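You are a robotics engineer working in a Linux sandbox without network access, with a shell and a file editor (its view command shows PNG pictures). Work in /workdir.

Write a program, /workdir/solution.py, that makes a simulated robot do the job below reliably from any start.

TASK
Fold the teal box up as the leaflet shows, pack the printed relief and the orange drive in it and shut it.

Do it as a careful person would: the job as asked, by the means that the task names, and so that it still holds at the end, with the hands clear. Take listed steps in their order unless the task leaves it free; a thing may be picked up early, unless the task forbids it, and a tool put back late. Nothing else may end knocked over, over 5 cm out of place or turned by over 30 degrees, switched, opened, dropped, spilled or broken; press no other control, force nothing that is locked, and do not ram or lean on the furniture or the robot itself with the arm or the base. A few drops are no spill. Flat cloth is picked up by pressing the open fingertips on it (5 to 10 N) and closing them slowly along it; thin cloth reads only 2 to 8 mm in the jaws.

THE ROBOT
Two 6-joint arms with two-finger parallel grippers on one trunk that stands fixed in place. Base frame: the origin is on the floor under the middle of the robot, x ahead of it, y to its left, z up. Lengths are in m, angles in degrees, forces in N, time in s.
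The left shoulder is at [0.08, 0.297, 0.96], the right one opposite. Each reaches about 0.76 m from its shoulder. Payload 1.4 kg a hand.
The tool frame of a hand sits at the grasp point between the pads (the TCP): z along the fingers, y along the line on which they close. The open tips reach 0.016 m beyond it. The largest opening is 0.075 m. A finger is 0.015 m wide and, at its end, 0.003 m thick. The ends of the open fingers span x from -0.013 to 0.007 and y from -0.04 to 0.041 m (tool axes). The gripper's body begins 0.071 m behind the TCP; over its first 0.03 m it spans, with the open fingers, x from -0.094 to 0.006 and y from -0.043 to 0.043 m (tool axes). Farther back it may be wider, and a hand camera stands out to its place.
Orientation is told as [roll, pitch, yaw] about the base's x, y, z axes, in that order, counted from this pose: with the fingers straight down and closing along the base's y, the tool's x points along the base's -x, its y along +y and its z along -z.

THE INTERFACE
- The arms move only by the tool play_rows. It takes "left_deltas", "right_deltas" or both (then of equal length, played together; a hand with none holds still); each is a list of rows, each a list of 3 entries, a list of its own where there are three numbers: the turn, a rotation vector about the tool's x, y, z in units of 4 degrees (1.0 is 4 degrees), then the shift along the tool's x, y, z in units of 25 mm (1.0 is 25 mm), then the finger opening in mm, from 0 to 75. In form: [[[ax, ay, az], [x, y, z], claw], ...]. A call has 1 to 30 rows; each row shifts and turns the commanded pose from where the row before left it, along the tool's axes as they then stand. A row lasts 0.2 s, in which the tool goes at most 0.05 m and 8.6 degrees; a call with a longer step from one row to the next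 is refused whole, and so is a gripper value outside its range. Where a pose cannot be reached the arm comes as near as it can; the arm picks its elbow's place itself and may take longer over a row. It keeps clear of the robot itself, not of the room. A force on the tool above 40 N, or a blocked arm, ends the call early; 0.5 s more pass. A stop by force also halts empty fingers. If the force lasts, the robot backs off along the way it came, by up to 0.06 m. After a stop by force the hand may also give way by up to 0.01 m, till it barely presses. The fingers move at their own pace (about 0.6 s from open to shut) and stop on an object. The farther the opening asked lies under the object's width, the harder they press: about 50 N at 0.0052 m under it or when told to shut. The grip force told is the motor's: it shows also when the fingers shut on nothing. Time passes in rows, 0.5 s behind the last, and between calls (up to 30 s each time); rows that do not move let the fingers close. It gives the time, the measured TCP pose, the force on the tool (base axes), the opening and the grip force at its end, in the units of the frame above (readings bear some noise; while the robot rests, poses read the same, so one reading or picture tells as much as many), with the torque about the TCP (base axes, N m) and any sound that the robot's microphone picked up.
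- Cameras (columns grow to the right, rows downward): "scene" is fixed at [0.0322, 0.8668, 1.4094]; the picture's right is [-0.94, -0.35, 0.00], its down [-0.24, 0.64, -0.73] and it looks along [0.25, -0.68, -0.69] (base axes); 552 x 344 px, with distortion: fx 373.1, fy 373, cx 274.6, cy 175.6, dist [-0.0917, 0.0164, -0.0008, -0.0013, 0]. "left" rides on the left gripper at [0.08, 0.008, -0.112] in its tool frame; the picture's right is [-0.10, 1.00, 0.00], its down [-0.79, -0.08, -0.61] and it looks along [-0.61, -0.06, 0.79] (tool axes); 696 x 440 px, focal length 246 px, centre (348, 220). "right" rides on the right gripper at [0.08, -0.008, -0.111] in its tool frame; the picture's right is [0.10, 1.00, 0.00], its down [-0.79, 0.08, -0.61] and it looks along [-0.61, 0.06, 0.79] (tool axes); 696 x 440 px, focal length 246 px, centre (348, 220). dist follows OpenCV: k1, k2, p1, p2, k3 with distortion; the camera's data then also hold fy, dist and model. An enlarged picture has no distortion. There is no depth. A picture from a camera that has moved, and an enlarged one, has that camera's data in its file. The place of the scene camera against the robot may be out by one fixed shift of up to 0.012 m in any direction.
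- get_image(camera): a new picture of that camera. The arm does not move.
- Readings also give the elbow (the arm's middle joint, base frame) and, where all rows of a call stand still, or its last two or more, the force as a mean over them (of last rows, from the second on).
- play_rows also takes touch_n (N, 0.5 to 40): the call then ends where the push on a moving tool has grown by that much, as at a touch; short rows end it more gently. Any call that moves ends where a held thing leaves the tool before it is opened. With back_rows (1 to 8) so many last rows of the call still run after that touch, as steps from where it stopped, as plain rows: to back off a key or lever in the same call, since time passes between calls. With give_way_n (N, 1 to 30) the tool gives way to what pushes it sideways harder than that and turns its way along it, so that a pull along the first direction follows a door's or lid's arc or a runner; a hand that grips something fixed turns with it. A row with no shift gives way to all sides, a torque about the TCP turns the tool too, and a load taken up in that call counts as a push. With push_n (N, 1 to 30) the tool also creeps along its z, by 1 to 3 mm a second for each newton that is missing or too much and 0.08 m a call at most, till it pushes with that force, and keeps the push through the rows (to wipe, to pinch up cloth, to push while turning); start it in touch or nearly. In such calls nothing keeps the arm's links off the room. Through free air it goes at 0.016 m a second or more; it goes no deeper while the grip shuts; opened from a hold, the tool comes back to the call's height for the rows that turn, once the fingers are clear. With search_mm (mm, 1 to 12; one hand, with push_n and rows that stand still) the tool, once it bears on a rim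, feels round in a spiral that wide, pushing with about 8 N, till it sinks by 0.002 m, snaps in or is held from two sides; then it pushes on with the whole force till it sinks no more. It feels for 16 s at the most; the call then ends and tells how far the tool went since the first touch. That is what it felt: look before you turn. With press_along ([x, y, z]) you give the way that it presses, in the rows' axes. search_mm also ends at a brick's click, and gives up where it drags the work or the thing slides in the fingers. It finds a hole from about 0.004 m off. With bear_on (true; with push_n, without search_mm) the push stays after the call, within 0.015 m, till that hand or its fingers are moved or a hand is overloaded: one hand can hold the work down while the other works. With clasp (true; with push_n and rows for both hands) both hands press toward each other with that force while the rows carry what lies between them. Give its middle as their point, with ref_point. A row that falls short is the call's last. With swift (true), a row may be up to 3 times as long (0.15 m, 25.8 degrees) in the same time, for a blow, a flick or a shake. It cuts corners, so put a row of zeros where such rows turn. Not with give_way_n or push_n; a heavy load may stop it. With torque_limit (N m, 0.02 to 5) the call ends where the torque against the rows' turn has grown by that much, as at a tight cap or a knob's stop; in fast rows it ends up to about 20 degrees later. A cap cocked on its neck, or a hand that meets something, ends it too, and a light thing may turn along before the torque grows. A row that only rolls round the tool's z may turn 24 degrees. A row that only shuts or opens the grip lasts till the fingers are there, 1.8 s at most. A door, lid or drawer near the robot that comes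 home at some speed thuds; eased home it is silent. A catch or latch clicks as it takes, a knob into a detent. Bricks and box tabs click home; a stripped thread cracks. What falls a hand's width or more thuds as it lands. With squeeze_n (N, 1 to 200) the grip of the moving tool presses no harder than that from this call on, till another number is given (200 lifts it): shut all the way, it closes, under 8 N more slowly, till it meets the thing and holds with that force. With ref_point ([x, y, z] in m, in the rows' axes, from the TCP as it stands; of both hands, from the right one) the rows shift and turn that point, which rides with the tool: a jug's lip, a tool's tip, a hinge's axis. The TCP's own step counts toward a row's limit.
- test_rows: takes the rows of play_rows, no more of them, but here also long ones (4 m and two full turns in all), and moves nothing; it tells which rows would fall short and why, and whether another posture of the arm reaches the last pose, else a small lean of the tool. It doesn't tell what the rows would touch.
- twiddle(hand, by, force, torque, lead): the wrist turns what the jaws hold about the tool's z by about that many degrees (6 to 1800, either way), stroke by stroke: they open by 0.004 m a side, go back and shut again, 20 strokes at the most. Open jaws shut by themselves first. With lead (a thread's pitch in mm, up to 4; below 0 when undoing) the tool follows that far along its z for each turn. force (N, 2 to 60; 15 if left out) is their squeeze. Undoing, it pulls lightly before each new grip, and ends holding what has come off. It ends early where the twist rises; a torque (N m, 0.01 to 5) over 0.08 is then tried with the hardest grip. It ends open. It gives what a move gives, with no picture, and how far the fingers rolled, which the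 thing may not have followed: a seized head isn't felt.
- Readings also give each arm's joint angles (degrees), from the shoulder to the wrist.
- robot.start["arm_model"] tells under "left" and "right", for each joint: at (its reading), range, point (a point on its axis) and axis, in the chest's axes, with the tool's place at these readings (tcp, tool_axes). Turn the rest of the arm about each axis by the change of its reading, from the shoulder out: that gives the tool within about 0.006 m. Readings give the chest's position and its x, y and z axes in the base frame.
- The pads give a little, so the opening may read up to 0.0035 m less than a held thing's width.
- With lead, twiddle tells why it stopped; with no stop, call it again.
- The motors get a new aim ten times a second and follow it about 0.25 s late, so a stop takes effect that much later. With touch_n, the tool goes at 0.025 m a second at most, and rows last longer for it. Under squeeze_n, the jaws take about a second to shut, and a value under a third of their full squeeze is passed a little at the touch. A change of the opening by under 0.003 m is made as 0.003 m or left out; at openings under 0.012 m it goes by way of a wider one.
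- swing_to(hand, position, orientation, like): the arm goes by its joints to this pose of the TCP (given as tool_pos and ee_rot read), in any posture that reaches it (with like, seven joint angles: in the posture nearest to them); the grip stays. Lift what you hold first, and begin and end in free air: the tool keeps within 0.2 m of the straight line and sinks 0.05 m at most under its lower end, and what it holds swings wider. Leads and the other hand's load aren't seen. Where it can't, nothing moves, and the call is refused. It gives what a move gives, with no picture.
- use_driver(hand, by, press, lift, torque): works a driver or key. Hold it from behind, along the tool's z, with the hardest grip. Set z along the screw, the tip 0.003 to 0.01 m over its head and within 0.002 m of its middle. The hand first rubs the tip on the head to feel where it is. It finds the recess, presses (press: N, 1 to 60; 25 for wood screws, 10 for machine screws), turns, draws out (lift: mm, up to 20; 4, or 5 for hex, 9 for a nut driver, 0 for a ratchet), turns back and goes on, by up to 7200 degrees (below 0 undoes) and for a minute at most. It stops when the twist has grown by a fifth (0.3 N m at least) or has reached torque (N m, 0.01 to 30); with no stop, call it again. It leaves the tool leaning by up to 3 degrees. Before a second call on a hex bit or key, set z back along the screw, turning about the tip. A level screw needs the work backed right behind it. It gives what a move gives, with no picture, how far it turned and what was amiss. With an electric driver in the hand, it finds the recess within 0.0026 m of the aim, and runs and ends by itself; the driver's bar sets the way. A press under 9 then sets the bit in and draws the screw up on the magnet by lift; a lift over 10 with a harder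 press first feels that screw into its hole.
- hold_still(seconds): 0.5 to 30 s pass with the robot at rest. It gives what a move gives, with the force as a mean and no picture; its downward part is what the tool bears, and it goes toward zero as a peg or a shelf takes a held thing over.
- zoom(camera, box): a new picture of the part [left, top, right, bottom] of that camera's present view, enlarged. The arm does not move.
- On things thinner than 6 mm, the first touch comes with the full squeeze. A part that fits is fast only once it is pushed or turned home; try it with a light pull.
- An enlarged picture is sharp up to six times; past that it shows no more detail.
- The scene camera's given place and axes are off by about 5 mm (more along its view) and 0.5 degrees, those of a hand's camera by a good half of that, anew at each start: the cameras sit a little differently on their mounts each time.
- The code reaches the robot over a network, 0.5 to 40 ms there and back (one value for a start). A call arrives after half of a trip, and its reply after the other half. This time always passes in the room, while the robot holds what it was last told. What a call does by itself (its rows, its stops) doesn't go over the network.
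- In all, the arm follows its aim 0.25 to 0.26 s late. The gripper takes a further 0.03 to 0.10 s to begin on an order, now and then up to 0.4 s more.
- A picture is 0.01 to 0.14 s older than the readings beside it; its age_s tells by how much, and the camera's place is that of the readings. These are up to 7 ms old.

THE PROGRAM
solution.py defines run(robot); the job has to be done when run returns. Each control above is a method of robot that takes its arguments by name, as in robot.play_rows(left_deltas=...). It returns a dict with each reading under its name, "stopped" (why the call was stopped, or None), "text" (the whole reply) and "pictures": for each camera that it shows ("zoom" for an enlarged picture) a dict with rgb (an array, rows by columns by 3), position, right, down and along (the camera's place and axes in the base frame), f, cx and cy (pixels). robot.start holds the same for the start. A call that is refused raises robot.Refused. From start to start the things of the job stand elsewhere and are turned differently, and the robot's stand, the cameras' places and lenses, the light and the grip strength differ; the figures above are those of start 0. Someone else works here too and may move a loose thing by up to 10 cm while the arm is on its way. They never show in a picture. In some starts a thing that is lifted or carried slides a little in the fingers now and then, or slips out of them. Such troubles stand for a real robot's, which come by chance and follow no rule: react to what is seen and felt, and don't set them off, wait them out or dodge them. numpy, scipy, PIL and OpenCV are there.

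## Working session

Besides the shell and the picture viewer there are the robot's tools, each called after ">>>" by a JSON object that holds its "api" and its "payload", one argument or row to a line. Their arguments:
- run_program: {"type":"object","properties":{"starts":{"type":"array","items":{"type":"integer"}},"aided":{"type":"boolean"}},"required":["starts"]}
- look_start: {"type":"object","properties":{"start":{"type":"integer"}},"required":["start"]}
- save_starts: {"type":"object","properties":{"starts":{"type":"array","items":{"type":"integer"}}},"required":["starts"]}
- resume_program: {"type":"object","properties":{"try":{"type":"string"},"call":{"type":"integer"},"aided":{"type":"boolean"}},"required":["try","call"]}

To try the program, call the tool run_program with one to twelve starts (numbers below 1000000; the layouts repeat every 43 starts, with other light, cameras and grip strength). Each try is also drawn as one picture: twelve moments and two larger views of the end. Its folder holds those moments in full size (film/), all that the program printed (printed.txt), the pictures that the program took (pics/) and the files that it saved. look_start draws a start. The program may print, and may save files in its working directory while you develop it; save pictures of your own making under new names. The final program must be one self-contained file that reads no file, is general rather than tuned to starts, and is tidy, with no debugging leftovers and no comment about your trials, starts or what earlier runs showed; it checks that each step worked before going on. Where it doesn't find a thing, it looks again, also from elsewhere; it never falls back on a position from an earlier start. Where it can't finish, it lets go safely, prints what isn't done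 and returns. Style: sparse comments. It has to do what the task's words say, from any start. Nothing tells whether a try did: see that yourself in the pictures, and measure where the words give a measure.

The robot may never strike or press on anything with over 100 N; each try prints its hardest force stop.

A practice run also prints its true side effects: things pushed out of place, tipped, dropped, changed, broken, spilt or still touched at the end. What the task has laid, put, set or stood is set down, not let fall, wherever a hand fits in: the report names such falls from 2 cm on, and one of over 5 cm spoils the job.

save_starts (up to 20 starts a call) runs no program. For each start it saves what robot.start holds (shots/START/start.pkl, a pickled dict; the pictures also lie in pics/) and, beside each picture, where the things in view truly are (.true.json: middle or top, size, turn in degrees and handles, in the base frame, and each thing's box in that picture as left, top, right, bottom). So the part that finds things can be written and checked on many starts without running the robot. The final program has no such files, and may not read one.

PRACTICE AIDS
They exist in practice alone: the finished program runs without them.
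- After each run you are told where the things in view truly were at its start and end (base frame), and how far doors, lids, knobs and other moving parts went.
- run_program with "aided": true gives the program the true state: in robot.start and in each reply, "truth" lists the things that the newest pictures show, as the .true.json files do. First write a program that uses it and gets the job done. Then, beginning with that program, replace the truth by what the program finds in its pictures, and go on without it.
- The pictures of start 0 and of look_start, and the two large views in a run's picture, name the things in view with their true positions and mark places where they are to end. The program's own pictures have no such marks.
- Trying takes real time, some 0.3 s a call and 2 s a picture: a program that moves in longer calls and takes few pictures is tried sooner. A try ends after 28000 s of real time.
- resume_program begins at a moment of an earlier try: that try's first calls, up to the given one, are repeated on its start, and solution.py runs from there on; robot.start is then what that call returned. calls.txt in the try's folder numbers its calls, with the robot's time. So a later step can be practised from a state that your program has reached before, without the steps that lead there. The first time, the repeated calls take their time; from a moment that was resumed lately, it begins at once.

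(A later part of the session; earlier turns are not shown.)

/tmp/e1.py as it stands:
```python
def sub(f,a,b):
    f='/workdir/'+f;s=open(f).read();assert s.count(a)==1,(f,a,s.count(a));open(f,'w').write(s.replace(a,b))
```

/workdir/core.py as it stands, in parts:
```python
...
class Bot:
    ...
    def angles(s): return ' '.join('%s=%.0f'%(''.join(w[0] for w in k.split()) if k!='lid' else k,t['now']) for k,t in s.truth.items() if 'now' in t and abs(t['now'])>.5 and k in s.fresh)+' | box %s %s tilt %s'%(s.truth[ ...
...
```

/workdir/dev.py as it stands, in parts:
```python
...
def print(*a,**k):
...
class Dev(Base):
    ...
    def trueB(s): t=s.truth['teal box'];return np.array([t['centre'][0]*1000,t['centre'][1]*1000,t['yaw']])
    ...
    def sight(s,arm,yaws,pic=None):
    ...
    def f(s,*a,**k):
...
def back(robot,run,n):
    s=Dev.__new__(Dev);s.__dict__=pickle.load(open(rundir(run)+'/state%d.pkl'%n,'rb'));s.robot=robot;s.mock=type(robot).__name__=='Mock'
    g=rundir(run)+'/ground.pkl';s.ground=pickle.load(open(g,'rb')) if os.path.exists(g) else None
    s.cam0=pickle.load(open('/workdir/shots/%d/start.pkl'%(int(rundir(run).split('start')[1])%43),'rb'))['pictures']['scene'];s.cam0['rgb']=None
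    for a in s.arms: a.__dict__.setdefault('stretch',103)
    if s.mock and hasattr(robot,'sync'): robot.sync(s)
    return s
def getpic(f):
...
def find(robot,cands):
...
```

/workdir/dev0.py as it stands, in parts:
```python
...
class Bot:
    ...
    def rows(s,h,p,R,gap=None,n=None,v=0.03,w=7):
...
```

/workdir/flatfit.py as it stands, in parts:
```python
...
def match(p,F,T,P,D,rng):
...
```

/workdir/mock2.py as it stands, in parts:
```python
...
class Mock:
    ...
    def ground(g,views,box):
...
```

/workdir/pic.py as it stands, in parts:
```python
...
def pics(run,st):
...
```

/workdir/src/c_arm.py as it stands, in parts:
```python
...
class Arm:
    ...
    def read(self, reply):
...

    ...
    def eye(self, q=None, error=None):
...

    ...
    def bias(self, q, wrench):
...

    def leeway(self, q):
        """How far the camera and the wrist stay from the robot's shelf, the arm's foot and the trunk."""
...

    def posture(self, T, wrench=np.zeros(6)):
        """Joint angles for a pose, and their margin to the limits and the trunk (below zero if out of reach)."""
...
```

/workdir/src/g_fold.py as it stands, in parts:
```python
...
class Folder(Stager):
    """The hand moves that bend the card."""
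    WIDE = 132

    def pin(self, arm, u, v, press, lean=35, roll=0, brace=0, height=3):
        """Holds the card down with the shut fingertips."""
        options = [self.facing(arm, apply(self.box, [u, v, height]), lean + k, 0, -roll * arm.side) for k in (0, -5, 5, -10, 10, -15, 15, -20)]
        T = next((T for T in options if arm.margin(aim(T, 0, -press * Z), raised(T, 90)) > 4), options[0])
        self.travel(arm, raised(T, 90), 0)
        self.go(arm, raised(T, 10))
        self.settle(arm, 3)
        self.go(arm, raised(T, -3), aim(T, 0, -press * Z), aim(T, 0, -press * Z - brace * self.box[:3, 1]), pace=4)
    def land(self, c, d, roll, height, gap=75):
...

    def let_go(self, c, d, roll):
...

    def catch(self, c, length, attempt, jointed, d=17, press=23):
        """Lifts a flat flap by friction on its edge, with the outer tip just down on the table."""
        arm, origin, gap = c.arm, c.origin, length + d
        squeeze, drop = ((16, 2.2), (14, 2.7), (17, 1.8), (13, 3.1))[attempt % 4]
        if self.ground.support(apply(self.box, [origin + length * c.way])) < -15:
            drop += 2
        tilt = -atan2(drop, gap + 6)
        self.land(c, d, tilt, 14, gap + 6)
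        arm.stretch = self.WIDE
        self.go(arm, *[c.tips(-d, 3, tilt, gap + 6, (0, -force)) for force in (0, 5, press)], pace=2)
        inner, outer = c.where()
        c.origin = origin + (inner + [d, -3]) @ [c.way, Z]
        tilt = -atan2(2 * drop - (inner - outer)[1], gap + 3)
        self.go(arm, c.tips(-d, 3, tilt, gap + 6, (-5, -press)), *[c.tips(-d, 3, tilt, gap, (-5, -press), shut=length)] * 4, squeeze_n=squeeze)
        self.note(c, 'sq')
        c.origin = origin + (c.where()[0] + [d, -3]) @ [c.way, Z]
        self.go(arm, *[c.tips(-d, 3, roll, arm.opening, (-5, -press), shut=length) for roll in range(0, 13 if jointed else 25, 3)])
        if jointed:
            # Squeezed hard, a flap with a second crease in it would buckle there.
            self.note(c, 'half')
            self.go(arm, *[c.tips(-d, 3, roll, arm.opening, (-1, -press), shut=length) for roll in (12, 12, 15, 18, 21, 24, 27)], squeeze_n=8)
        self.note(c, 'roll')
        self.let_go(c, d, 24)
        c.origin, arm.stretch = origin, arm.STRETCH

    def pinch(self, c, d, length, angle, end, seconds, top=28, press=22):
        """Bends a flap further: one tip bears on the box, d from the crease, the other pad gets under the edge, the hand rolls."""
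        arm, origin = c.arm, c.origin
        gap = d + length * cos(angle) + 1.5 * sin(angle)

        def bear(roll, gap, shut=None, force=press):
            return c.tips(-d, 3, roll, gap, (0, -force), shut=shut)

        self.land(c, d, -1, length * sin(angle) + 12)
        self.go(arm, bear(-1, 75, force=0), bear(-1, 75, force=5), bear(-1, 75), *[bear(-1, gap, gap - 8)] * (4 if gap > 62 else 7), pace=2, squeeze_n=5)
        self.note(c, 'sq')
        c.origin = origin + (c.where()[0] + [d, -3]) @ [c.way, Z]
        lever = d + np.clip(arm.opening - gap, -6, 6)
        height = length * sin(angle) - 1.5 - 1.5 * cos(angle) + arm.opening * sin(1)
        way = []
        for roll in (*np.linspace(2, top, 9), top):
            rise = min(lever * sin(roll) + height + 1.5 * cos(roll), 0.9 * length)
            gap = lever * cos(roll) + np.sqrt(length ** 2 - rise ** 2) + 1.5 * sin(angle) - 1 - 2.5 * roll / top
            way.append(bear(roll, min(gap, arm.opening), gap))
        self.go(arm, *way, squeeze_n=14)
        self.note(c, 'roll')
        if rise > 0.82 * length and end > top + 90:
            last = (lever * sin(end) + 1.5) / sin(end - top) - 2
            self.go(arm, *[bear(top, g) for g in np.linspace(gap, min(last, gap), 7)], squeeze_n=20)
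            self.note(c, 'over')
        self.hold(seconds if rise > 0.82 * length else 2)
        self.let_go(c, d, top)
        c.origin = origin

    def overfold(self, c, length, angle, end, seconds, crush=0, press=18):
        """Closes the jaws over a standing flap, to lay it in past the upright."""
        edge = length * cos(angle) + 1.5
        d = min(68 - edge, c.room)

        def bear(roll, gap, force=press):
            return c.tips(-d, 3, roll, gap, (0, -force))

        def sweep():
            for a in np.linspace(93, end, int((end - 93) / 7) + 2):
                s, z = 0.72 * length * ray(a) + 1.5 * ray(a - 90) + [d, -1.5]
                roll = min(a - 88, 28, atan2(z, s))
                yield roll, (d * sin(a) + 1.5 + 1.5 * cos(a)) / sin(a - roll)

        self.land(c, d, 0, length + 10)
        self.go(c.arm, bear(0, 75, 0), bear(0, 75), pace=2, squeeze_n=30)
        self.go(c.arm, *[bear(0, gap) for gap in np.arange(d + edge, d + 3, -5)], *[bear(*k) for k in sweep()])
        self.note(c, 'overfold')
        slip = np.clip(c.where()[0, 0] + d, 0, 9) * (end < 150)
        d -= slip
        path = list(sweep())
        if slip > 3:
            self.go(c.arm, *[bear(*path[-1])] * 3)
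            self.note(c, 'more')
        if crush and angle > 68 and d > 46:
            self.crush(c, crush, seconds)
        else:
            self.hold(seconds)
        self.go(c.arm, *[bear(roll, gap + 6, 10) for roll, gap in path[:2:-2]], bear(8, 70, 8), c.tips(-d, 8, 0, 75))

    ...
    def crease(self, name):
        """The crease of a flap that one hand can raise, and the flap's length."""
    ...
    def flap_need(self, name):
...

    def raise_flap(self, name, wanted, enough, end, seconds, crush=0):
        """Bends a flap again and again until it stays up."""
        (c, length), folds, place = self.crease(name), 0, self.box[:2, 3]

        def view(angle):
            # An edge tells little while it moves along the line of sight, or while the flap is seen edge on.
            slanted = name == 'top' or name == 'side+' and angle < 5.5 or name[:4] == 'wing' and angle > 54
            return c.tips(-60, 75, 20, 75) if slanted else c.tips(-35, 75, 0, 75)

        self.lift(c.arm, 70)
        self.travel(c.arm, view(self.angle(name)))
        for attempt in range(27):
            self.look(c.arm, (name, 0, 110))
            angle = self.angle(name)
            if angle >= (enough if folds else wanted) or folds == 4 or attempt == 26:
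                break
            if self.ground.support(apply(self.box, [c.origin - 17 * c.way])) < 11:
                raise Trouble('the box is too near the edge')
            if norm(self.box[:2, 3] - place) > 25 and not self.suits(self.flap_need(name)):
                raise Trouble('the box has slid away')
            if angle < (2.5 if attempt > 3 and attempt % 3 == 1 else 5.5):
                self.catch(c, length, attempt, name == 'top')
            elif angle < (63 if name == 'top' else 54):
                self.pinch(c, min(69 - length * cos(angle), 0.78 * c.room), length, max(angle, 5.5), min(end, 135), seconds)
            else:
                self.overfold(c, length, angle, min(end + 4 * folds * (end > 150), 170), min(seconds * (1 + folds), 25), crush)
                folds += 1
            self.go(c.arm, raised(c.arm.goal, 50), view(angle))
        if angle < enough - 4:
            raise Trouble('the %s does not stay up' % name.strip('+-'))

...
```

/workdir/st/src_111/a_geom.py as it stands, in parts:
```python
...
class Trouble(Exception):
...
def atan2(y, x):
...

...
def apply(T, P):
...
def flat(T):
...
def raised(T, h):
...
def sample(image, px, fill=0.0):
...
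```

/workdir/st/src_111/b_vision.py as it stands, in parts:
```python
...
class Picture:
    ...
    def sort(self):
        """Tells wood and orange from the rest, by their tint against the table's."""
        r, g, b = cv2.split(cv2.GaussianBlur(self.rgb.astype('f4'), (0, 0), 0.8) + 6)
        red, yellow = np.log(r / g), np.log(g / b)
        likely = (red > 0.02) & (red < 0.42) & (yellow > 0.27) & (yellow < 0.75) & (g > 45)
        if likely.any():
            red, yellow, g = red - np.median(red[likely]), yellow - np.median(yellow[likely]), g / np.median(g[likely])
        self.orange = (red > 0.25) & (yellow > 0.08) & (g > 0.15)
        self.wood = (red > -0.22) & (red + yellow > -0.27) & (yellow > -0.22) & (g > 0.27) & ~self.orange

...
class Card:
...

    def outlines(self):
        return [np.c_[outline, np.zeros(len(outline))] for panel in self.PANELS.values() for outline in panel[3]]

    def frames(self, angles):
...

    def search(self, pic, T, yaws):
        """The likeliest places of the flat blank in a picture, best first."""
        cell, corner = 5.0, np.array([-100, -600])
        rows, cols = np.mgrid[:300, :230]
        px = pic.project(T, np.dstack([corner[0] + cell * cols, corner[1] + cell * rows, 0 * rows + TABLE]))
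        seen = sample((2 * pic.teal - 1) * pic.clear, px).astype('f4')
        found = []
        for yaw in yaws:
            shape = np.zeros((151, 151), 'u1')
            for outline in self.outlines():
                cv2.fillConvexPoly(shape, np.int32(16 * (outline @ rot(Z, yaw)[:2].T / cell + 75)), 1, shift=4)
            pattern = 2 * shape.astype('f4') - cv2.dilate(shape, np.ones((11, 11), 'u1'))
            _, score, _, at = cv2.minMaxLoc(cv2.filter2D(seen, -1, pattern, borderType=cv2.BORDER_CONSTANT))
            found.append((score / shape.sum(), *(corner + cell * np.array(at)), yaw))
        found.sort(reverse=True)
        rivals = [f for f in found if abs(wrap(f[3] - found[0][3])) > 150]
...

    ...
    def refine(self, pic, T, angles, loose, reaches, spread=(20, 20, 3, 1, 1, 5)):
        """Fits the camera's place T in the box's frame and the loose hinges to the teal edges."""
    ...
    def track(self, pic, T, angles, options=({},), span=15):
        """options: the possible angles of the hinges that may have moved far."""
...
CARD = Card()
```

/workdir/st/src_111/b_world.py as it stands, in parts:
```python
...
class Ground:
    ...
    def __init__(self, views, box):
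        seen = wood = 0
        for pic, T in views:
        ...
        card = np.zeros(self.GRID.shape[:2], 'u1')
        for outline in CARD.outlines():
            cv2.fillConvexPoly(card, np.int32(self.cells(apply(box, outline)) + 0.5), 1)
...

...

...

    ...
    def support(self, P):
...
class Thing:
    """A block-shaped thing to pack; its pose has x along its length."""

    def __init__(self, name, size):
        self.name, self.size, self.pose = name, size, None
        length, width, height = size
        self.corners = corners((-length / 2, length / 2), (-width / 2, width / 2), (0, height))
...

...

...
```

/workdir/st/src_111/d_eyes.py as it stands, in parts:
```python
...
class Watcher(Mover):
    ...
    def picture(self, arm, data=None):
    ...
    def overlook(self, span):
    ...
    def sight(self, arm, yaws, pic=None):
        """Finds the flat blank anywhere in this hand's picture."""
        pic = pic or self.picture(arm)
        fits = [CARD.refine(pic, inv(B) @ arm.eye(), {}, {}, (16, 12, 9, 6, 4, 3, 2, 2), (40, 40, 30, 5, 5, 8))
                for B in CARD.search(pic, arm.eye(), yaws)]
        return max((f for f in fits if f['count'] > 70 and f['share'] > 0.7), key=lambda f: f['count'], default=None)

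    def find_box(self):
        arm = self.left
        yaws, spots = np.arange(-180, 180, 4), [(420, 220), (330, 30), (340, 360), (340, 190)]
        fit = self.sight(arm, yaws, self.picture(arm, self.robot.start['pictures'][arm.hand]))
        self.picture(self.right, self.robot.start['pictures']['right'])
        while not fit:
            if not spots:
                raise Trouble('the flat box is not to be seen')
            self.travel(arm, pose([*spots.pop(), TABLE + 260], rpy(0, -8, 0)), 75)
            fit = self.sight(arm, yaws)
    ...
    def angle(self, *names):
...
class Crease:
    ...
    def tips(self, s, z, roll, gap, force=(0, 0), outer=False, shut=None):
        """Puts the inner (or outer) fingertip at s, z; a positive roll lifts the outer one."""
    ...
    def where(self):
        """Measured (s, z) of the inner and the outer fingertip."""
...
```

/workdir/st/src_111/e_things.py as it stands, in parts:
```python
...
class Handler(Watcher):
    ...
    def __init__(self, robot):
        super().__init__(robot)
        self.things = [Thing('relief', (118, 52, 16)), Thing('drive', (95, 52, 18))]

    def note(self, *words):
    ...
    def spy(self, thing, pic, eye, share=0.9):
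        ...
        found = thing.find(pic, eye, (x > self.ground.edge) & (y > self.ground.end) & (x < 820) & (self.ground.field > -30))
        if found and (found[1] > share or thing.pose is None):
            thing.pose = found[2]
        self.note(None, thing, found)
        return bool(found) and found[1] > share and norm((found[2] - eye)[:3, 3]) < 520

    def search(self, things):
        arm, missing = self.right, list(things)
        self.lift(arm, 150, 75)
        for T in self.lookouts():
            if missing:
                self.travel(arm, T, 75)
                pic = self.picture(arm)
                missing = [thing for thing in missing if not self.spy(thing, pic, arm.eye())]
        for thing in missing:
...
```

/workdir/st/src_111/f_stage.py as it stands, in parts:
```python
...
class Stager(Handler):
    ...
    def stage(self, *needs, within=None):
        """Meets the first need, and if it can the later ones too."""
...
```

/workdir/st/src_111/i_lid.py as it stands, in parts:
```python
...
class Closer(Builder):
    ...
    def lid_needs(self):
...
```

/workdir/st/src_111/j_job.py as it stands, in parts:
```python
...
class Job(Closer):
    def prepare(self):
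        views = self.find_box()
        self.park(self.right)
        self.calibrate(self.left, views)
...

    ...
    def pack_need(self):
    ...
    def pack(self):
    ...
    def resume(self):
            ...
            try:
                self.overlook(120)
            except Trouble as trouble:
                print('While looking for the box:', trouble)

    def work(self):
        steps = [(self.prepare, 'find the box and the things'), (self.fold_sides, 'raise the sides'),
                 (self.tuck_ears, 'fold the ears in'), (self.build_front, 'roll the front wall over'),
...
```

```bash
cd /workdir && cat > t_.py <<'E'
from dev import *
class R: pass
for run,n in (((111,16),920),((111,25),563)):
    b=back(R(),run,n);a=b.left;c,L=b.crease('wing-');print(flat(b.box),a.caution,b.angles['wing-'])
    for d,roll,gap in ((55,0,75),(55,0,58),(55,10,56),(55,22,52),(55,18,40),(55,12,34)):
        T,g,w=c.tips(-d,3,roll,gap,(0,-18));q,m=a.posture(T,w);bias=a.bias(q,w)
        print(roll,gap,'%.0f %.0f %.0f'%(m,a.leeway(q),a.leeway(q+bias)),q,bias)
E
python3 t_.py; grep -h "overfold\|more" runs/111_start*/log.txt | grep "w-=" | cut -c1-100
```

```text
[360.5 140.2   0.4] 4 71.25804303119135
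0 75 36 72 52 [-23.2  21.5 136.   19.3  90.3  65.1] [ 0.   3.9  2.6  3.3  5.8 -0.3]
0 58 39 80 62 [-22.5  22.7 134.   20.1  90.3  65.8] [ 0.   3.9  2.5  2.5  5.5 -0.3]
10 56 49 113 99 [-20.1  29.  122.7  34.5  93.7  68.5] [ 0.   3.9  2.2 -2.   4.2  0.5]
22 52 44 145 144 [-17.9  38.6 108.2  51.1  96.7  71.8] [ 0.   3.9  1.6 -7.6  2.9  1.4]
18 40 46 141 137 [-18.2  36.5 111.4  46.1  95.7  71.1] [ 0.   3.9  1.8 -6.3  3.1  1.1]
12 34 48 129 120 [-19.1  32.3 117.7  38.1  94.1  69.7] [ 0.   3.9  2.  -3.9  3.6  0.7]
[389.4 157.9   0.7] 0 78.00068942958156
0 75 45 97 79 [-24.3  27.  127.8  28.7  90.3  63.3] [ 0.   3.9  2.3 -0.1  5.8  0.3]
0 58 47 106 90 [-23.6  28.2 125.7  29.5  90.3  63.9] [ 0.   3.9  2.2 -0.9  5.4  0.3]
10 56 49 132 127 [-21.4  34.7 113.9  44.3  93.8  66.5] [ 0.   3.9  1.9 -5.3  4.   1.1]
22 52 37 165 171 [-19.2  44.6  98.3  61.6  97.   69.7] [  0.    4.    1.4 -10.7   2.6   2. ]
18 40 41 161 164 [-19.6  42.4 101.8  56.4  96.   69. ] [ 0.   4.   1.5 -9.5  2.9  1.7]
12 34 47 148 147 [-20.4  38.1 108.6  48.1  94.3  67.6] [ 0.   3.9  1.7 -7.2  3.4  1.2]
700 overfold in [-52.9   3.8] out [-17.9  11.8] F [ 0.7  0.7 19.8] gap 35.9 0 w-=153
924 overfold in [-39.8   1.9] out [-7.  10.6] F [ 1.4  0.7 14.1] gap 33.9 4 w-=109
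935 overfold in [-39.4   2.4] out [-6.9  9.8] F [ 2.   0.  14.9] gap 33.3 4 w-=105
946 overfold in [-39.6   1.9] out [-7.1  8. ] F [ 0.4  0.6 15.9] gap 33.1 5 w-=102
981 overfold in [-41.7   1.9] out [-8.6 10.5] F [ 1.2  0.9 14.5] gap 34.2 4 w-=112
991 overfold in [-38.8   2.2] out [-6.   9.5] F [ 2.1  1.1 14.9] gap 33.6 5 w-=108
1001 overfold in [-39.1   1.7] out [-6.6  7.8] F [ 0.6  2.2 16.4] gap 33.1 5 w-=104
1011 overfold in [-37.8   2. ] out [-6.4  8. ] F [ 2.3  1.4 18.7] gap 31.9 5 w-=114
1037 overfold in [-41.6   2.1] out [-9.1 10.4] F [ 0.3  1.6 14.9] gap 33.6 4 inn=97 w-=122
1058 overfold in [-39.8   2.5] out [-5.9  8.8] F [ 0.6  1.4 15.4] gap 34.5 6 w-=114
1069 overfold in [-39.7   2.2] out [-5.7  8.5] F [ 0.8  1.3 15.5] gap 34.5 5 w-=109
675 overfold in [-45.7  -0. ] out [-13.7   8.1] F [ 1.3  0.3 13.5] gap 33.0 2 w-=140
686 overfold in [-48.5   1.5] out [-15.8   7.8] F [ 2.3  0.6 17. ] gap 33.3 0 w-=151
753 overfold in [-35.2   0.8] out [-4.5  7.9] F [ 0.3  0.6 13.9] gap 31.5 4 w-=106
763 overfold in [-34.7   1. ] out [-4.5  6.9] F [ 0.9  0.4 16.3] gap 30.7 5 w-=104
800 overfold in [-35.6   0.9] out [-4.6  9.5] F [-0.4  1.  14.1] gap 32.2 5 w-=116
811 overfold in [-34.5   0.9] out [-4.  8.] F [ 0.3  0.5 14.5] gap 31.3 4 w-=107
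822 overfold in [-34.2   1.3] out [-3.8  7.3] F [ 1.7  0.7 15.8] gap 30.9 5 w-=104
860 overfold in [-37.8   1.1] out [-7.1  9.8] F [ 1.3  1.2 14.5] gap 31.9 4 w-=121
871 overfold in [-37.4   0.8] out [-6.1  8.1] F [ 1.2  0.7 16.2] gap 32.2 5 w-=112
881 overfold in [-39.2   1.4] out [-6.9  7.8] F [ 0.5  1.2 15.6] gap 33.0 4 w-=122
890 overfold in [-45.6   1.3] out [-12.1   7. ] F [ 1.8  1.  18.2] gap 33.9 1 w-=150
568 overfold in [-49.8   3.2] out [-17.   10.8] F [ 1.5  0.3 18.6] gap 33.6 0 w-=151
632 overfold in [-51.2   2.4] out [-18.1   9.8] F [ 1.8  0.4 18.3] gap 33.9 0 w-=154
674 overfold in [-48.4   3.2] out [-15.  11.] F [ 1.1 -0.5 19. ] gap 34.3 0 w-=148
633 overfold in [-48.9   3.1] out [-15.2  10.8] F [ 2.4  1.  18.1] gap 34.6 0 w-=152
541 overfold in [-48.    1.7] out [-15.6   9.2] F [ 0.9  0.5 15.8] gap 33.2 3 w-=154
526 overfold in [-50.6   2.3] out [-17.3   9.9] F [ 1.1  0.1 19.2] gap 34.1 0 w-=153
520 overfold in [-47.4   3.2] out [-15.2  10.7] F [ 0.9  0.1 18.2] gap 33.0 3 w-=152
```

```bash
cd /workdir
python3 - <<'E'
exec(open('/tmp/e1.py').read())
s=open('src/g_fold.py').read()
a=s.index("    def catch(");b=s.index("    def pinch(")
s=s[:a]+'''    def catch(self, c, length, attempt, jointed, d=17, press=23):
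        """Lifts a flat flap by friction on its edge, with the outer tip just down on the table."""
        arm, origin, gap = c.arm, c.origin, length + d
        squeeze, drop = ((16, 2.2), (13, 2.7), (17, 1.8), (12, 2.2), (14, 3.1))[attempt % 5]
        if self.ground.support(apply(self.box, [origin + length * c.way])) < -15:
            drop += 2
        # The arm's springs pull less toward the robot than away from it.
        far = self.box[0, :3] @ c.way > 0.5
        force = (-9 if far else -5, -press)
        tilt = -atan2(drop, gap + 6)
        self.land(c, d, tilt, 14, gap + 6)
        arm.stretch = 136
        self.go(arm, *[c.tips(-d, 3, tilt, gap + 6, (0, -k)) for k in (0, 5, press)], pace=2)
        inner, outer = c.where()
        c.origin = origin + (inner + [d, -3]) @ [c.way, Z]
        tilt = -atan2(2 * drop - (inner - outer)[1], gap + 3)
        self.go(arm, c.tips(-d, 3, tilt, gap + 6, force), *[c.tips(-d, 3, tilt, gap, force, shut=length)] * 4, squeeze_n=squeeze)
        self.note(c, 'sq')
        c.origin = origin + (c.where()[0] + [d, -3]) @ [c.way, Z]
        rolls = range(0, 13, 3) if jointed else range(0, 21, 2) if far else range(0, 25, 3)
        self.go(arm, *[c.tips(-d, 3, roll, arm.opening, force, shut=length) for roll in rolls])
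        if jointed:
            # Squeezed hard, a flap with a second crease in it would buckle there.
            self.note(c, 'half')
            self.go(arm, *[c.tips(-d, 3, roll, arm.opening, (-1, -press), shut=length) for roll in (12, 12, 15, 18, 21, 24, 27)], squeeze_n=8)
        self.note(c, 'roll')
        self.let_go(c, d, 20 if far else 24)
        c.origin, arm.stretch = origin, arm.STRETCH

'''+s[b:]
open('src/g_fold.py','w').write(s)
sub('src/g_fold.py',"    WIDE = 132\n","")
sub('src/g_fold.py','''    def overfold(self, c, length, angle, end, seconds, crush=0, press=18):''','''    def overfold(self, c, length, angle, end, seconds, crush, pull):''')
sub('src/g_fold.py','''        def bear(roll, gap, force=press):
            return c.tips(-d, 3, roll, gap, (0, -force))

        def sweep():''','''        def bear(roll, gap, share=1.0):
            return c.tips(-d, 3, roll, gap, -share * np.array([pull, 18 + min(pull, 3)]))

        def sweep():''')
sub('src/g_fold.py',"bear(roll, gap + 6, 10) for roll, gap in path[:2:-2]], bear(8, 70, 8)","bear(roll, gap + 6, 0.55) for roll, gap in path[:2:-2]], bear(8, 70, 0.45)")
sub('src/g_fold.py',"""                self.overfold(c, length, angle, min(end + 4 * folds * (end > 150), 170), min(seconds * (1 + folds), 25), crush)
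""","""                flat_down = end > 150
                self.overfold(c, length, angle, min(end + 4 * folds * flat_down, 170), min(seconds * (1 + folds), 25), crush, (3 + folds) * flat_down)
""")
sub('src/g_fold.py',"""            if angle < (2.5 if attempt > 3 and attempt % 3 == 1 else 5.5):
                self.catch(c, length, attempt, name == 'top')
            elif angle < (63 if name == 'top' else 54):
""","""            if angle < (2.5 if attempt > 3 and attempt % 3 == 1 else 5.5) or angle < 13 and doubtful:
                self.catch(c, length, attempt, name == 'top')
                doubtful = False
            elif angle < (63 if name == 'top' else 54):
                doubtful = True
""")
sub('src/g_fold.py',"""        (c, length), folds, place = self.crease(name), 0, self.box[:2, 3]
""","""        (c, length), folds, place = self.crease(name), 0, self.box[:2, 3]
        # A flat flap can look slightly raised; if it is untouched, or a pinch has not helped, it counts as flat.
        doubtful = self.angle(name) < 5
""")
sub('src/b_vision.py',"self.orange = (red > 0.25) & (yellow > 0.08) & (g > 0.15)","self.orange = ((red > 0.25) & (yellow > 0.08) | (red > 0.05) & (yellow > 0.3)) & (g > 0.15)")
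sub('src/e_things.py',"""            thing.pose = found[2]
        self.note""","""            inside = self.angle('front') > 80 and np.abs(apply(inv(self.box), found[2][:3, 3])[:2]).max() < 80
            thing.pose = raised(found[2], 3 * inside)
        self.note""")
E
cat src/h_front.py; cat src/a_geom.py | sed -n 1,103p | grep -n "^def\|^class\|^[A-Z]"
```

```text
from g_fold import *


def on_front(front, top, inner, r, off=0):
    """A point of the inner wall, r from its hinge, across the front crease."""
    return [0, 1.5] + 42.9 * ray(front) + 6.8 * ray(front + top) + r * ray(front + top + inner) + off * ray(front + top + inner - 90)


class Builder(Folder):
    """Raises the front wall and rolls the inner wall over the ears."""

    def front_need(self, lean=12):
        c = Crease(self, self.right, [0, -86.6], [0, -1], -1, lean)
        way = [c.tips(-45, 72, -45, 70), c.tips(-7, 10, 0, 10, (0, -20)), c.tips(-7, 80, 0, 0), c.tips(30, 130, -45, 70)]
        return self.need(c.arm, way, corners((-15, 15), (-190,), (0,)))

    def chains(self, least):
        """The shapes that the front wall may have taken, the locked one last."""
        open_ones = combinations(front=range(least, 80, 6), top=(40, 55, 70, 85), inner=(5, 25, 45))
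        return open_ones + combinations(front=(90,), top=(83,), inner=(96,))

    def raise_front(self):
        """Bends the front wall, with the creased inner wall standing on it, until it stays half up."""
        c, late = Crease(self, self.left, [-12, -86.6], [0, -1], -1), 0
        for _ in range(9):
            front, top = self.angle('front'), self.angle('top')
            if front > min(45 + 2 * self.setbacks, 50) - 1.5 * late:
                return
            # The outer finger has to come down clear of the leaning inner wall.
            length = 42.9 + 6.8 * cos(top)
            d = np.clip(69 - max(length * cos(front), on_front(front, top, self.angle('inner'), 43, 3)[0]), 5, 36)
            self.go(c.arm, c.tips(-d, 90, 0, 75))
            self.pinch(c, d, length, front, 96, 6, 28 if front < 27 else min(21 + 2 * late, 28))
            late += front > 35
            self.go(c.arm, raised(c.arm.goal, 80), c.tips(-30, 100, 0, 75))
            self.look(c.arm, combinations(front=range(0, 66, 3), top=(top - 8, top, top + 8)))
        raise Trouble('the front wall does not stay up')

    def anchor(self, c):
        """The outer fingertip lies against the upright wall, which tells where the box is."""
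        self.box, c.lead = self.box @ pose((c.where()[1, 0] - 1.5) * c.way), np.zeros(2)

    def work_to(self, c, s, z, *how, within=1.5):
        """Takes the outer tip to a place on the wall, leading the command until it arrives."""
        for _ in range(4):
            self.go(c.arm, c.tips(*([s, z] + c.lead), *how, outer=True), pace=5)
            miss = c.where()[1] - [s, z]
            if abs(miss[0]) < within and miss[1] < 5:
                break
            c.lead = np.clip(c.lead - [1.2, 0.8] * miss, [-12, -9], [12, 0])

    def roll_over(self, c, r=31):
        """The outer finger stands the wall up, the inner one brings the inner wall down over the ears."""
        arm, front, curl = c.arm, self.angle('front'), self.angle('top', 'inner')

        def foot(front, height):
            return [0, 1.5] + height * ray(front) + 1.5 * ray(front - 90)

        def astride(front, height, slope):
            bend = min(slope - front, 90)
            span = foot(front, height) - on_front(front, bend, slope - front - bend, r, 1.5)
            return *foot(front, height), min(atan2(span[1], span[0]), 0), norm(span)

        self.clicks, start = 0, foot(front, 26) + [5, -5]
        roll, gap = (-45, 70) if curl > 90 else (-55, 75)
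        self.go(arm, *[c.tips(*(start + back * ray(90 + roll)), roll, gap, outer=True) for back in (85, 14)])
        self.settle(arm, 2.5)
        self.go(arm, c.tips(*start, roll, gap, outer=True),
                *[c.tips(*foot(a, 26), roll, gap, (a - front) / 7 * ray(a + 90), outer=True) for a in np.linspace(front, 80, 4)],
                *[c.tips(-4, 26, roll, gap, (-6.5, 0), outer=True)] * 3, pace=6, squeeze_n=35)
        self.note(c, 'up')
        if c.where()[1, 1] > 38 or abs(c.where()[1, 0]) > 14:
            raise Trouble('the front wall does not stand up')
        self.anchor(c)
        for height, slope, force in ((26, min(78 + curl, 175), (-6, 0)), (24, 170, (-3, -3)), (20, 185, (-1, -6)), (16, 200, (-1, -7)),
                                     (13, 215, (-1, -7)), (8, 228, (-1, -6))):
            if slope >= min(78 + curl, 175):
                self.work_to(c, *astride(87, height, slope), force)
                self.note(c, slope)

    def clamp(self, c):
        """Closes the jaws low down on both walls. Rolling the hand lifts the tabs over the floor toward their slots."""
        arm = c.arm

        def low(roll, gap, shut=None, press=2):
            return c.tips(1.5 + c.lead[0], 3.5, roll, gap, (0, -press), outer=True, shut=shut)

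        self.work_to(c, 1.5, 3, 0, 31, (0, -5), within=2.5)
        self.note(c, 'low')
        if arm.opening > 39 or c.where()[1, 1] > 16:
            raise Trouble('the inner wall does not come down')
        self.go(arm, *[low(0, gap, gap - 2) for gap in (27, 23, 19, 15, 12, 10)], *[low(0, 10, 0)] * 3, squeeze_n=55)
        self.note(c, 'clamp')
        for _ in range(4):
            if arm.opening > 11.5:
                self.go(arm, *[low(roll, arm.opening, 0) for roll in (-4, -8, -12, -12)])
                self.note(c, 'lift')
            if arm.opening > 11.5:
                gap = arm.opening + 3.5
                self.go(arm, *[low(roll, gap, None, 5) for roll in (-12, -12, -6, 0, 1, 1)], *[low(0, gap - 5, 0)] * 5)
                self.note(c, 'again')
        self.anchor(c)
        if self.clicks < 2:
            self.go(arm, *[low(0, 10, 0, press) for press in (2, 2, 6, 10, 14, 14, 14)], squeeze_n=14)
            self.note(c, 'eased')
        self.go(arm, c.tips(-8, 4, 0, arm.opening), *[c.tips(-18, 6, 0, 30)] * 3, c.tips(-18, 70, 0, 30))

    def seat(self, arm, u):
        """Presses on the wall's top, so that the tabs click into their slots."""
        self.pin(arm, u, -82, 20, 8, height=45)
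        self.note(None, 'seat %s' % apply(inv(self.box), arm.tip()[:3, 3]))
        self.lift(arm, 85)

    def fold_front(self):
        arm = self.right
        self.lift(arm, 120)
        self.park(arm)
        if 'front' in self.angles:
            self.travel(self.left, Crease(self, self.left, [-12, -86.6], [0, -1], -1).tips(-30, 110, 0, 75))
            self.look(self.left, self.chains(0))
        if self.angles.setdefault('front', 0) < 10:
            self.angles['top'] = self.angle('top') + self.angles.pop('inner', 0)
            self.raise_flap('top', 79, 76, 145, 3)
        self.raise_front()
        self.stage(self.front_need())
        lean = next((k for k in (0, 6, 12) if arm.margin(*[moved(self.box, p) for p in self.front_need(k)[1]]) > 10), 18)
        c, seats = Crease(self, arm, [0, -86.6], [0, -1], -1, lean), [-40, 40, 0]
        self.pin(self.left, 0, 70, 19, 18, 24, 3)
        self.travel(arm, c.tips(85, 95, -35, 52))
        self.look(arm)
        for _ in range(7):
            if self.angle('front') < 80:
                self.roll_over(c)
                self.clamp(c)
                self.angles.update({'front ear+': 90, 'front ear-': 90, 'side+': 88, 'side-': 88})
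            else:
                self.seat(arm, seats.pop())
            self.go(arm, c.tips(20, 100, -20, 52))
            self.look(arm, self.chains(36))
            if self.angle('front') > 80:
                self.angles.update(front=89.5, top=83, inner=96)
                if self.clicks >= 2 or not seats:
                    self.lift(self.left, 100)
                    return
        raise Trouble('the front wall does not lock')
12:TABLE = 740.0
13:X, Y, Z = np.eye(3)
16:class Trouble(Exception):
20:def sin(a):
24:def cos(a):
28:def atan2(y, x):
32:def ray(a):
36:def wrap(a, period=360):
40:def unit(v):
44:def rot(axis, a):
50:def rotvec(R):
54:def pose(p=(0, 0, 0), R=np.eye(3)):
60:def shift(x):
64:def unshift(T):
68:def apply(T, P):
72:def mix(A, B, t):
77:def planar(x, y, yaw):
81:def flat(T):
85:def raised(T, h):
89:def rpy(r, p, y):
93:def frame(z, x):
98:def sample(image, px, fill=0.0):
102:def combinations(**ranges):
```

```bash
cd /workdir && python3 - <<'E'
exec(open('/tmp/e1.py').read())
sub('src/b_vision.py','''    def outlines(self):
        return [np.c_[outline, np.zeros(len(outline))] for panel in self.PANELS.values() for outline in panel[3]]
''','''    def outlines(self, angles):
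        return [apply(F, np.c_[outline, np.zeros(len(outline))])
                for F, panel in zip(self.frames(angles), self.PANELS.values()) for outline in panel[3]]
''')
sub('src/b_vision.py','''    def search(self, pic, T, yaws):
        """The likeliest places of the flat blank in a picture, best first."""''','''    def search(self, pic, T, yaws, angles):
        """The likeliest places of the box in a picture, best first."""''')
sub('src/b_vision.py',"        found = []\n        for yaw in yaws:","        found, outlines = [], self.outlines(angles)\n        for yaw in yaws:")
sub('src/b_vision.py',"            for outline in self.outlines():","            for outline in outlines:")
sub('src/b_world.py',"CARD.outlines()","CARD.outlines({})")
sub('src/d_eyes.py','''        """Finds the flat blank anywhere in this hand's picture."""
        pic = pic or self.picture(arm)
        fits = [CARD.refine(pic, inv(B) @ arm.eye(), {}, {}, (16, 12, 9, 6, 4, 3, 2, 2), (40, 40, 30, 5, 5, 8))
                for B in CARD.search(pic, arm.eye(), yaws)]
        return max((f for f in fits if f['count'] > 70 and f['share'] > 0.7), key=lambda f: f['count'], default=None)

    def find_box(self):
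        arm = self.left
        yaws, spots = np.arange(-180, 180, 4), [(420, 220), (330, 30), (340, 360), (340, 190)]
        fit = self.sight(arm, yaws, self.picture(arm, self.robot.start['pictures'][arm.hand]))
        self.picture(self.right, self.robot.start['pictures']['right'])
        while not fit:
            if not spots:
                raise Trouble('the flat box is not to be seen')
''','''        """Finds the box anywhere in this hand's picture."""
        pic = pic or self.picture(arm)
        guesses = [inv(B) @ arm.eye() for B in CARD.search(pic, arm.eye(), yaws, self.angles)]
        if self.ground:
            fits, least = [CARD.track(pic, T, self.angles, span=60) for T in guesses], 0.6
        else:
            fits, least = [CARD.refine(pic, T, {}, {}, (16, 12, 9, 6, 4, 3, 2, 2), (40, 40, 30, 5, 5, 8)) for T in guesses], 0.7
        return max((f for f in fits if f['count'] > 70 and f['share'] > least), key=lambda f: f['count'], default=None)

    def find_box(self, pic=None):
        arm = self.left
        yaws, spots = np.arange(-180, 180, 4), [(420, 220), (330, 30), (340, 360), (340, 190)]
        fit = self.sight(arm, yaws, pic)
        while not fit:
            if not spots:
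                raise Trouble('the box is not to be seen')
''')
sub('src/j_job.py','''        views = self.find_box()
''','''        first = [self.picture(arm, self.robot.start['pictures'][arm.hand]) for arm in self.arms if not self.setbacks]
        views = self.find_box(*first[:1])
''')
sub('src/j_job.py','''            try:
                self.overlook(120)
            except Trouble as trouble:
                print('While looking for the box:', trouble)
''','''            try:
                self.overlook(120)
            except Trouble:
                self.find_box()
                self.overlook(25)
''')
E
cat > t_.py <<'E'
from dev import *
from pic import pics
class R: pass
import time
for st,ns in ((25,(732,746,768)),(22,(544,)),(16,(115,862))):
  m=pics(111,st)
  for n in ns:
    b=back(R(),(111,st),n);b.save=lambda:0;t=time.time()
    p=b.picture(b.left,getpic(m[n][:-4]));f=b.sight(b.left,np.arange(-180,180,4),p)
    print(f and flat(b.left.eye()@inv(f['T'])),b.trueB(),time.time()-t)
E
python3 t_.py; grep -n "def look" -A12 mock2.py | head -30
```

```text
732 sight (np.int64(234), np.float64(0.87))
[ 390.5 -149.5   10.5] [ 381. -153.   10.] 1.2706468105316162
746 sight (np.int64(208), np.float64(0.84))
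[ 390.9 -150.4   10.5] [ 381. -153.   10.] 1.058549165725708
768 sight (np.int64(205), np.float64(0.83))
[ 391.5 -149.9   10.7] [ 381. -153.   10.] 1.1028382778167725
544 sight (np.int64(227), np.float64(0.73))
[432.2 134.7   2.2] [421. 139.   3.] 1.4331915378570557
115 sight (np.int64(229), np.float64(0.93))
[275.7 153.5  -3.9] [294. 152.  -4.] 1.1618971824645996
862 sight (np.int64(242), np.float64(0.87))
[340.4 142.7   2.1] [357. 140.   2.] 1.1522538661956787
31:    def look(s,b,arm,scans):
32-        s.pics+=1;f0=b.angle('front')
33-        for sc in scans:
34-            if isinstance(sc,tuple): b.angles[sc[0]]=min(max(b.angle(sc[0])*1.5+(90 if 'ear' in sc[0] else 25),sc[1]),sc[2],67 if sc[0]=='lid' else 61 if sc[0]=='flap' else 78 if sc[0]=='top' else 90)
35-            elif len(sc)>1: b.angles.update({k:np.percentile([o[k] for o in sc],55) for k in sc[0]})
36-            else: b.angles.update(sc[0])
37-            if not isinstance(sc,tuple):
38-                if 'inner' in sc[0]: b.angles.update(front=90,top=85,inner=95);b.clicks+=1
39-                elif 'front' in sc[0]: b.angles['front']=min(f0+20,55)
40-                if 'back' in sc[0] and len(sc)>40: b.angles.update(back=89,lid=91)
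41-        return dict(count=100,share=1,sd={k:1 for k in NM.values()})
42-def fake(m):
43-    from t8 import P
```

```bash
cd /workdir && python3 - <<'E'
exec(open('/tmp/e1.py').read())
sub('src/j_job.py','''        first = [self.picture''','''        self.ground, self.views = None, []
        first = [self.picture''')
E
cat > t_.py <<'E'
from dev import *
import random
random.seed(1);rows=[]
for d in glob.glob('runs/11[1]_start*')+glob.glob('runs/10[567]_start*'):
    fs=sorted(glob.glob(d+'/pics/*.png'));fs=[f for f in fs if 'scene' not in f and 'zoom' not in f]
    for f in fs[:12:2]+random.sample(fs,4):
        rgb=cv2.imread(f)[:,:,::-1]
        r,g,b=cv2.split(cv2.GaussianBlur(rgb.astype('f4'),(0,0),.8)+6)
        red,yel=np.log(r/g),np.log(g/b)
        likely=(red>.02)&(red<.42)&(yel>.27)&(yel<.75)&(g>45)
        red,yel,g=red-np.median(red[likely]),yel-np.median(yel[likely]),g/np.median(g[likely])
        old=(red>.25)&(yel>.08)&(g>.15);new=(red>.05)&(yel>.3)&(g>.15)&~old
        rows.append((new.sum(),old.sum(),f,new))
rows.sort(key=lambda r:-r[0]);print([r[:2] for r in rows[:20]],len(rows))
out=[]
for n,o,f,new in rows[:6]:
    im=cv2.imread(f);im[new]=(255,0,255);out.append(cv2.resize(im,(480,303)))
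cv2.imwrite('v/m.png',np.vstack([np.hstack(out[:3]),np.hstack(out[3:])]))
E
python3 t_.py | sed 's/np.int64//g'
```

```text
[((275), (1053)), ((106), (1525)), ((101), (1479)), ((88), (2094)), ((88), (6355)), ((66), (0)), ((32), (307)), ((26), (312)), ((21), (1041)), ((19), (931)), ((13), (51)), ((12), (2798)), ((11), (2317)), ((11), (2773)), ((11), (0)), ((10), (147)), ((9), (362)), ((9), (1013)), ((9), (264)), ((9), (3))] 450
```

View /workdir/v/m.png

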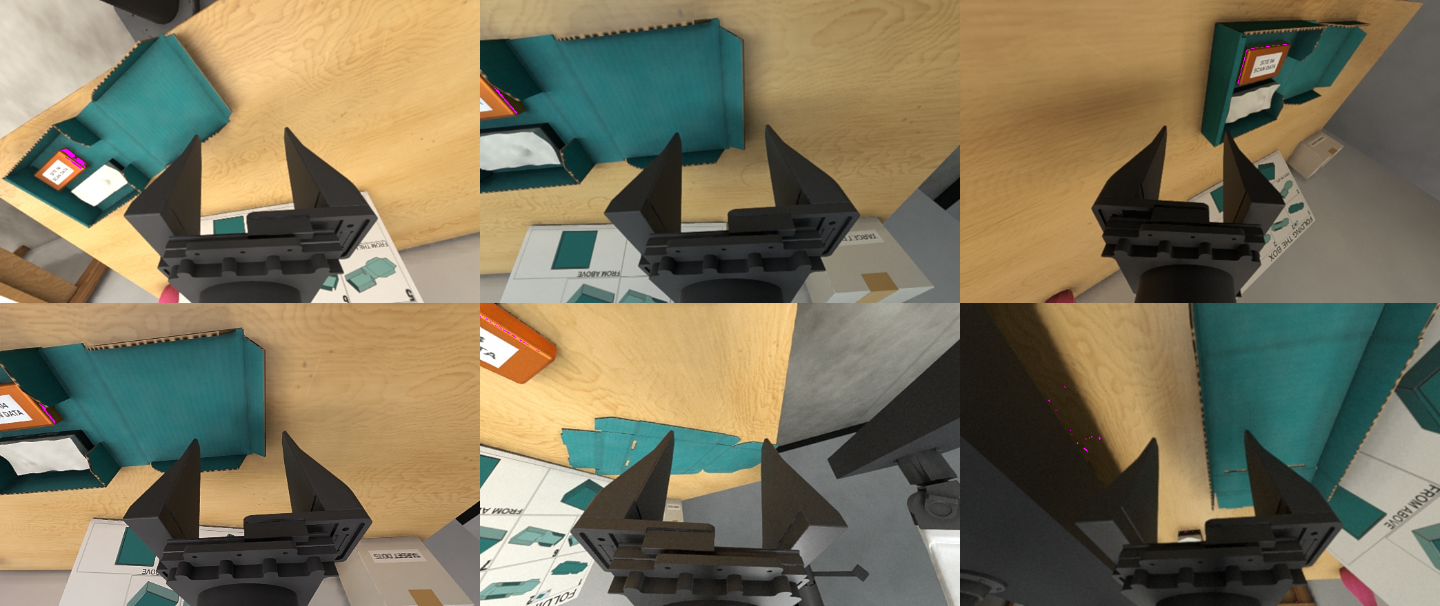

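```bash
cd /workdir && cat > t_.py <<'E'
import glob,re,numpy as np
rows=[]
for f in glob.glob('runs/10[5-9]_*/log.txt')+glob.glob('runs/111_*/log.txt'):
    for l in open(f):
        m=re.match(r'(\d+) spy (\w+) (\S+) (\S+) \[([^\]]*)\] \[([^\]]*)\]',l)
        if m:
            d=np.array(m[6].split(),float);rows.append((m[2],float(m[3]),float(m[4]),np.hypot(*d[:2]),abs(d[2]),f[5:-8],m[1],m[5]))
for k in('relief','drive'):
    t=[r for r in rows if r[0]==k and r[3]<32 and r[4]<12];print(k,len(t),np.percentile([r[1] for r in t],[0,1,3,10,25,50]))
    print('  low',[(r[1],r[2],r[5],r[6]) for r in t if r[1]<.75])
    print('  false',[(r[1],r[2],int(r[3]),int(r[4]),r[5],r[6]) for r in rows if r[0]==k and not(r[3]<32 and r[4]<12)])
E
python3 t_.py | sed "s/'//g; s/_start/\//g"
```

```text
relief 299 [0.73  0.84  0.9   0.918 0.95  0.96 ]
  low [(0.73, 1.0, 106/18, 751)]
  false [(0.63, 1.0, 191, 51, 105/23, 26), (0.61, 1.0, 699, 32, 105/10, 38), (0.96, 0.66, 307, 1, 107/12, 48), (0.61, 1.0, 305, 3, 107/12, 52), (0.61, 1.0, 712, 50, 105/18, 38), (0.98, 0.58, 347, 18, 107/6, 270), (0.61, 1.0, 756, 37, 107/6, 273), (0.7, 0.99, 303, 33, 107/9, 38), (0.6, 1.0, 611, 13, 107/9, 775), (0.65, 1.0, 287, 83, 105/16, 23), (0.63, 1.0, 273, 4, 105/16, 641), (0.71, 1.0, 289, 84, 105/16, 646), (0.68, 0.99, 356, 87, 105/16, 660), (0.61, 1.0, 354, 89, 105/16, 820), (0.63, 1.0, 193, 51, 107/23, 26), (0.61, 1.0, 192, 50, 107/23, 288), (0.63, 1.0, 191, 52, 107/23, 726), (0.66, 1.0, 343, 37, 107/23, 730), (0.7, 0.66, 501, 52, 107/23, 754), (0.65, 1.0, 889, 53, 107/23, 761), (0.6, 1.0, 411, 73, 106/14, 29), (0.62, 1.0, 412, 73, 105/14, 29), (0.6, 1.0, 626, 50, 105/24, 38), (0.61, 1.0, 731, 48, 106/18, 38), (0.64, 1.0, 344, 35, 106/23, 26), (0.82, 0.76, 403, 75, 111/30, 38), (0.96, 0.62, 539, 27,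 111/31, 38), (0.97, 0.65, 305, 3, 111/12, 48), (0.64, 1.0, 304, 1, 111/12, 52), (0.65, 1.0, 289, 83, 111/16, 23), (0.64, 1.0, 297, 84, 111/16, 288)]
drive 305 [0.6    0.6404 0.74   0.76   0.8    0.84  ]
  low [(0.74, 1.0, 105/11, 48), (0.74, 1.0, 106/11, 48), (0.74, 1.0, 106/11, 469), (0.6, 1.0, 106/20, 467), (0.65, 1.0, 106/20, 521), (0.72, 1.0, 105/0, 662), (0.63, 1.0, 107/20, 432), (0.62, 1.0, 105/20, 724), (0.69, 1.0, 105/20, 944), (0.69, 1.0, 105/20, 987), (0.73, 0.96, 111/22, 284), (0.64, 1.0, 111/25, 682)]
  false [(0.76, 0.8, 34, 9, 111/25, 685)]
```

```bash
cd /workdir && python3 - <<'E'
exec(open('/tmp/e1.py').read())
sub('src/e_things.py',"[Thing('relief', (118, 52, 16)), Thing('drive', (95, 52, 18))]","[Thing('relief', (118, 52, 16), 0.76), Thing('drive', (95, 52, 18), 0.6)]")
s=open('src/e_things.py').read()
a=s.index("        if found and (found[1] > share or");b=s.index("    def search(")
s=s[:a]+'''        self.note(None, thing, found)
        if not found:
            return False
        quality, seen, P = found
        sure = quality > thing.good - 0.04 * self.setbacks and seen > share
        if sure or thing.pose is None or quality * seen > thing.belief:
            inside = self.angle('front') > 80 and np.abs(apply(inv(self.box), P[:3, 3])[:2]).max() < 80
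            thing.pose, thing.belief = raised(P, 3 * inside), 1 if sure else quality * seen
        return sure and norm((P - eye)[:3, 3]) < 520

'''+s[b:]
open('src/e_things.py','w').write(s)
sub('src/b_world.py','''    """A block-shaped thing to pack; its pose has x along its length."""

    def __init__(self, name, size):
        self.name, self.size, self.pose = name, size, None
''','''    """A block-shaped thing to pack. Its pose has x along its length; `good` is the quality of a match that can be trusted."""

    def __init__(self, name, size, good):
        self.name, self.size, self.good, self.pose, self.belief = name, size, good, None, 0
''')
sub('dev.py',"    for a in s.arms: a.__dict__","    for t,g in zip(s.things,(.76,.6)): t.__dict__.setdefault('good',g);t.__dict__.setdefault('belief',1)\n    for a in s.arms: a.__dict__")
E
cat > solution.py <<'E'
import sys; sys.path.insert(0,'/workdir')
from dev import *
def run(robot):
    b=find(robot,[((111,22),616)])
    b.raise_flap('wing+', 88, 87, 161, 8)
    b.stage(b.flap_need('wing-'),b.pack_need(),*b.lid_needs())
    b.raise_flap('wing-', 88, 87, 163, 8)
E
sh chk.sh 22; grep -n "spy\|def fake" -A3 mock2.py | head -30
```

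```text
time 87 pics 6 cpu 1 {}
42:def fake(m):
43-    from t8 import P
44-    T={t['name']:t for t in m.start['truth']};st=int(sys.argv[1])
45-    def find_box(s): s.box=P(T['teal box']);return [(s.left.bent(),s.sight(s.left,0))]
46:    def spy(s,thing,pic,eye,share=0):
47-        if thing.pose is None: thing.pose=P(T['printed relief' if thing.name=='relief' else 'orange drive'])
48-        return True
49-    def find(t,*a): return (1,1,t.pose) if a[2][tuple(np.int32((t.pose[:2,3]-Ground.CORNER)/5))] else None
--
60:    Dev.find_box=find_box;Dev.spy=spy;Thing.find=find;Ground.__init__=ground;Dev.slide=sl;Dev.adjust=lambda s,a,v,b:b;Arm.read=read
61-    pic=Picture(m.start['pictures']['left']);Dev.picture=lambda s,*a:s.views.append((pic,s.left,s.left.q)) or pic
62-if __name__=='__main__':
63-    m=Mock(int(sys.argv[1]));fake(m);lo={};cm=Arm.command;cl=Dev.call
```

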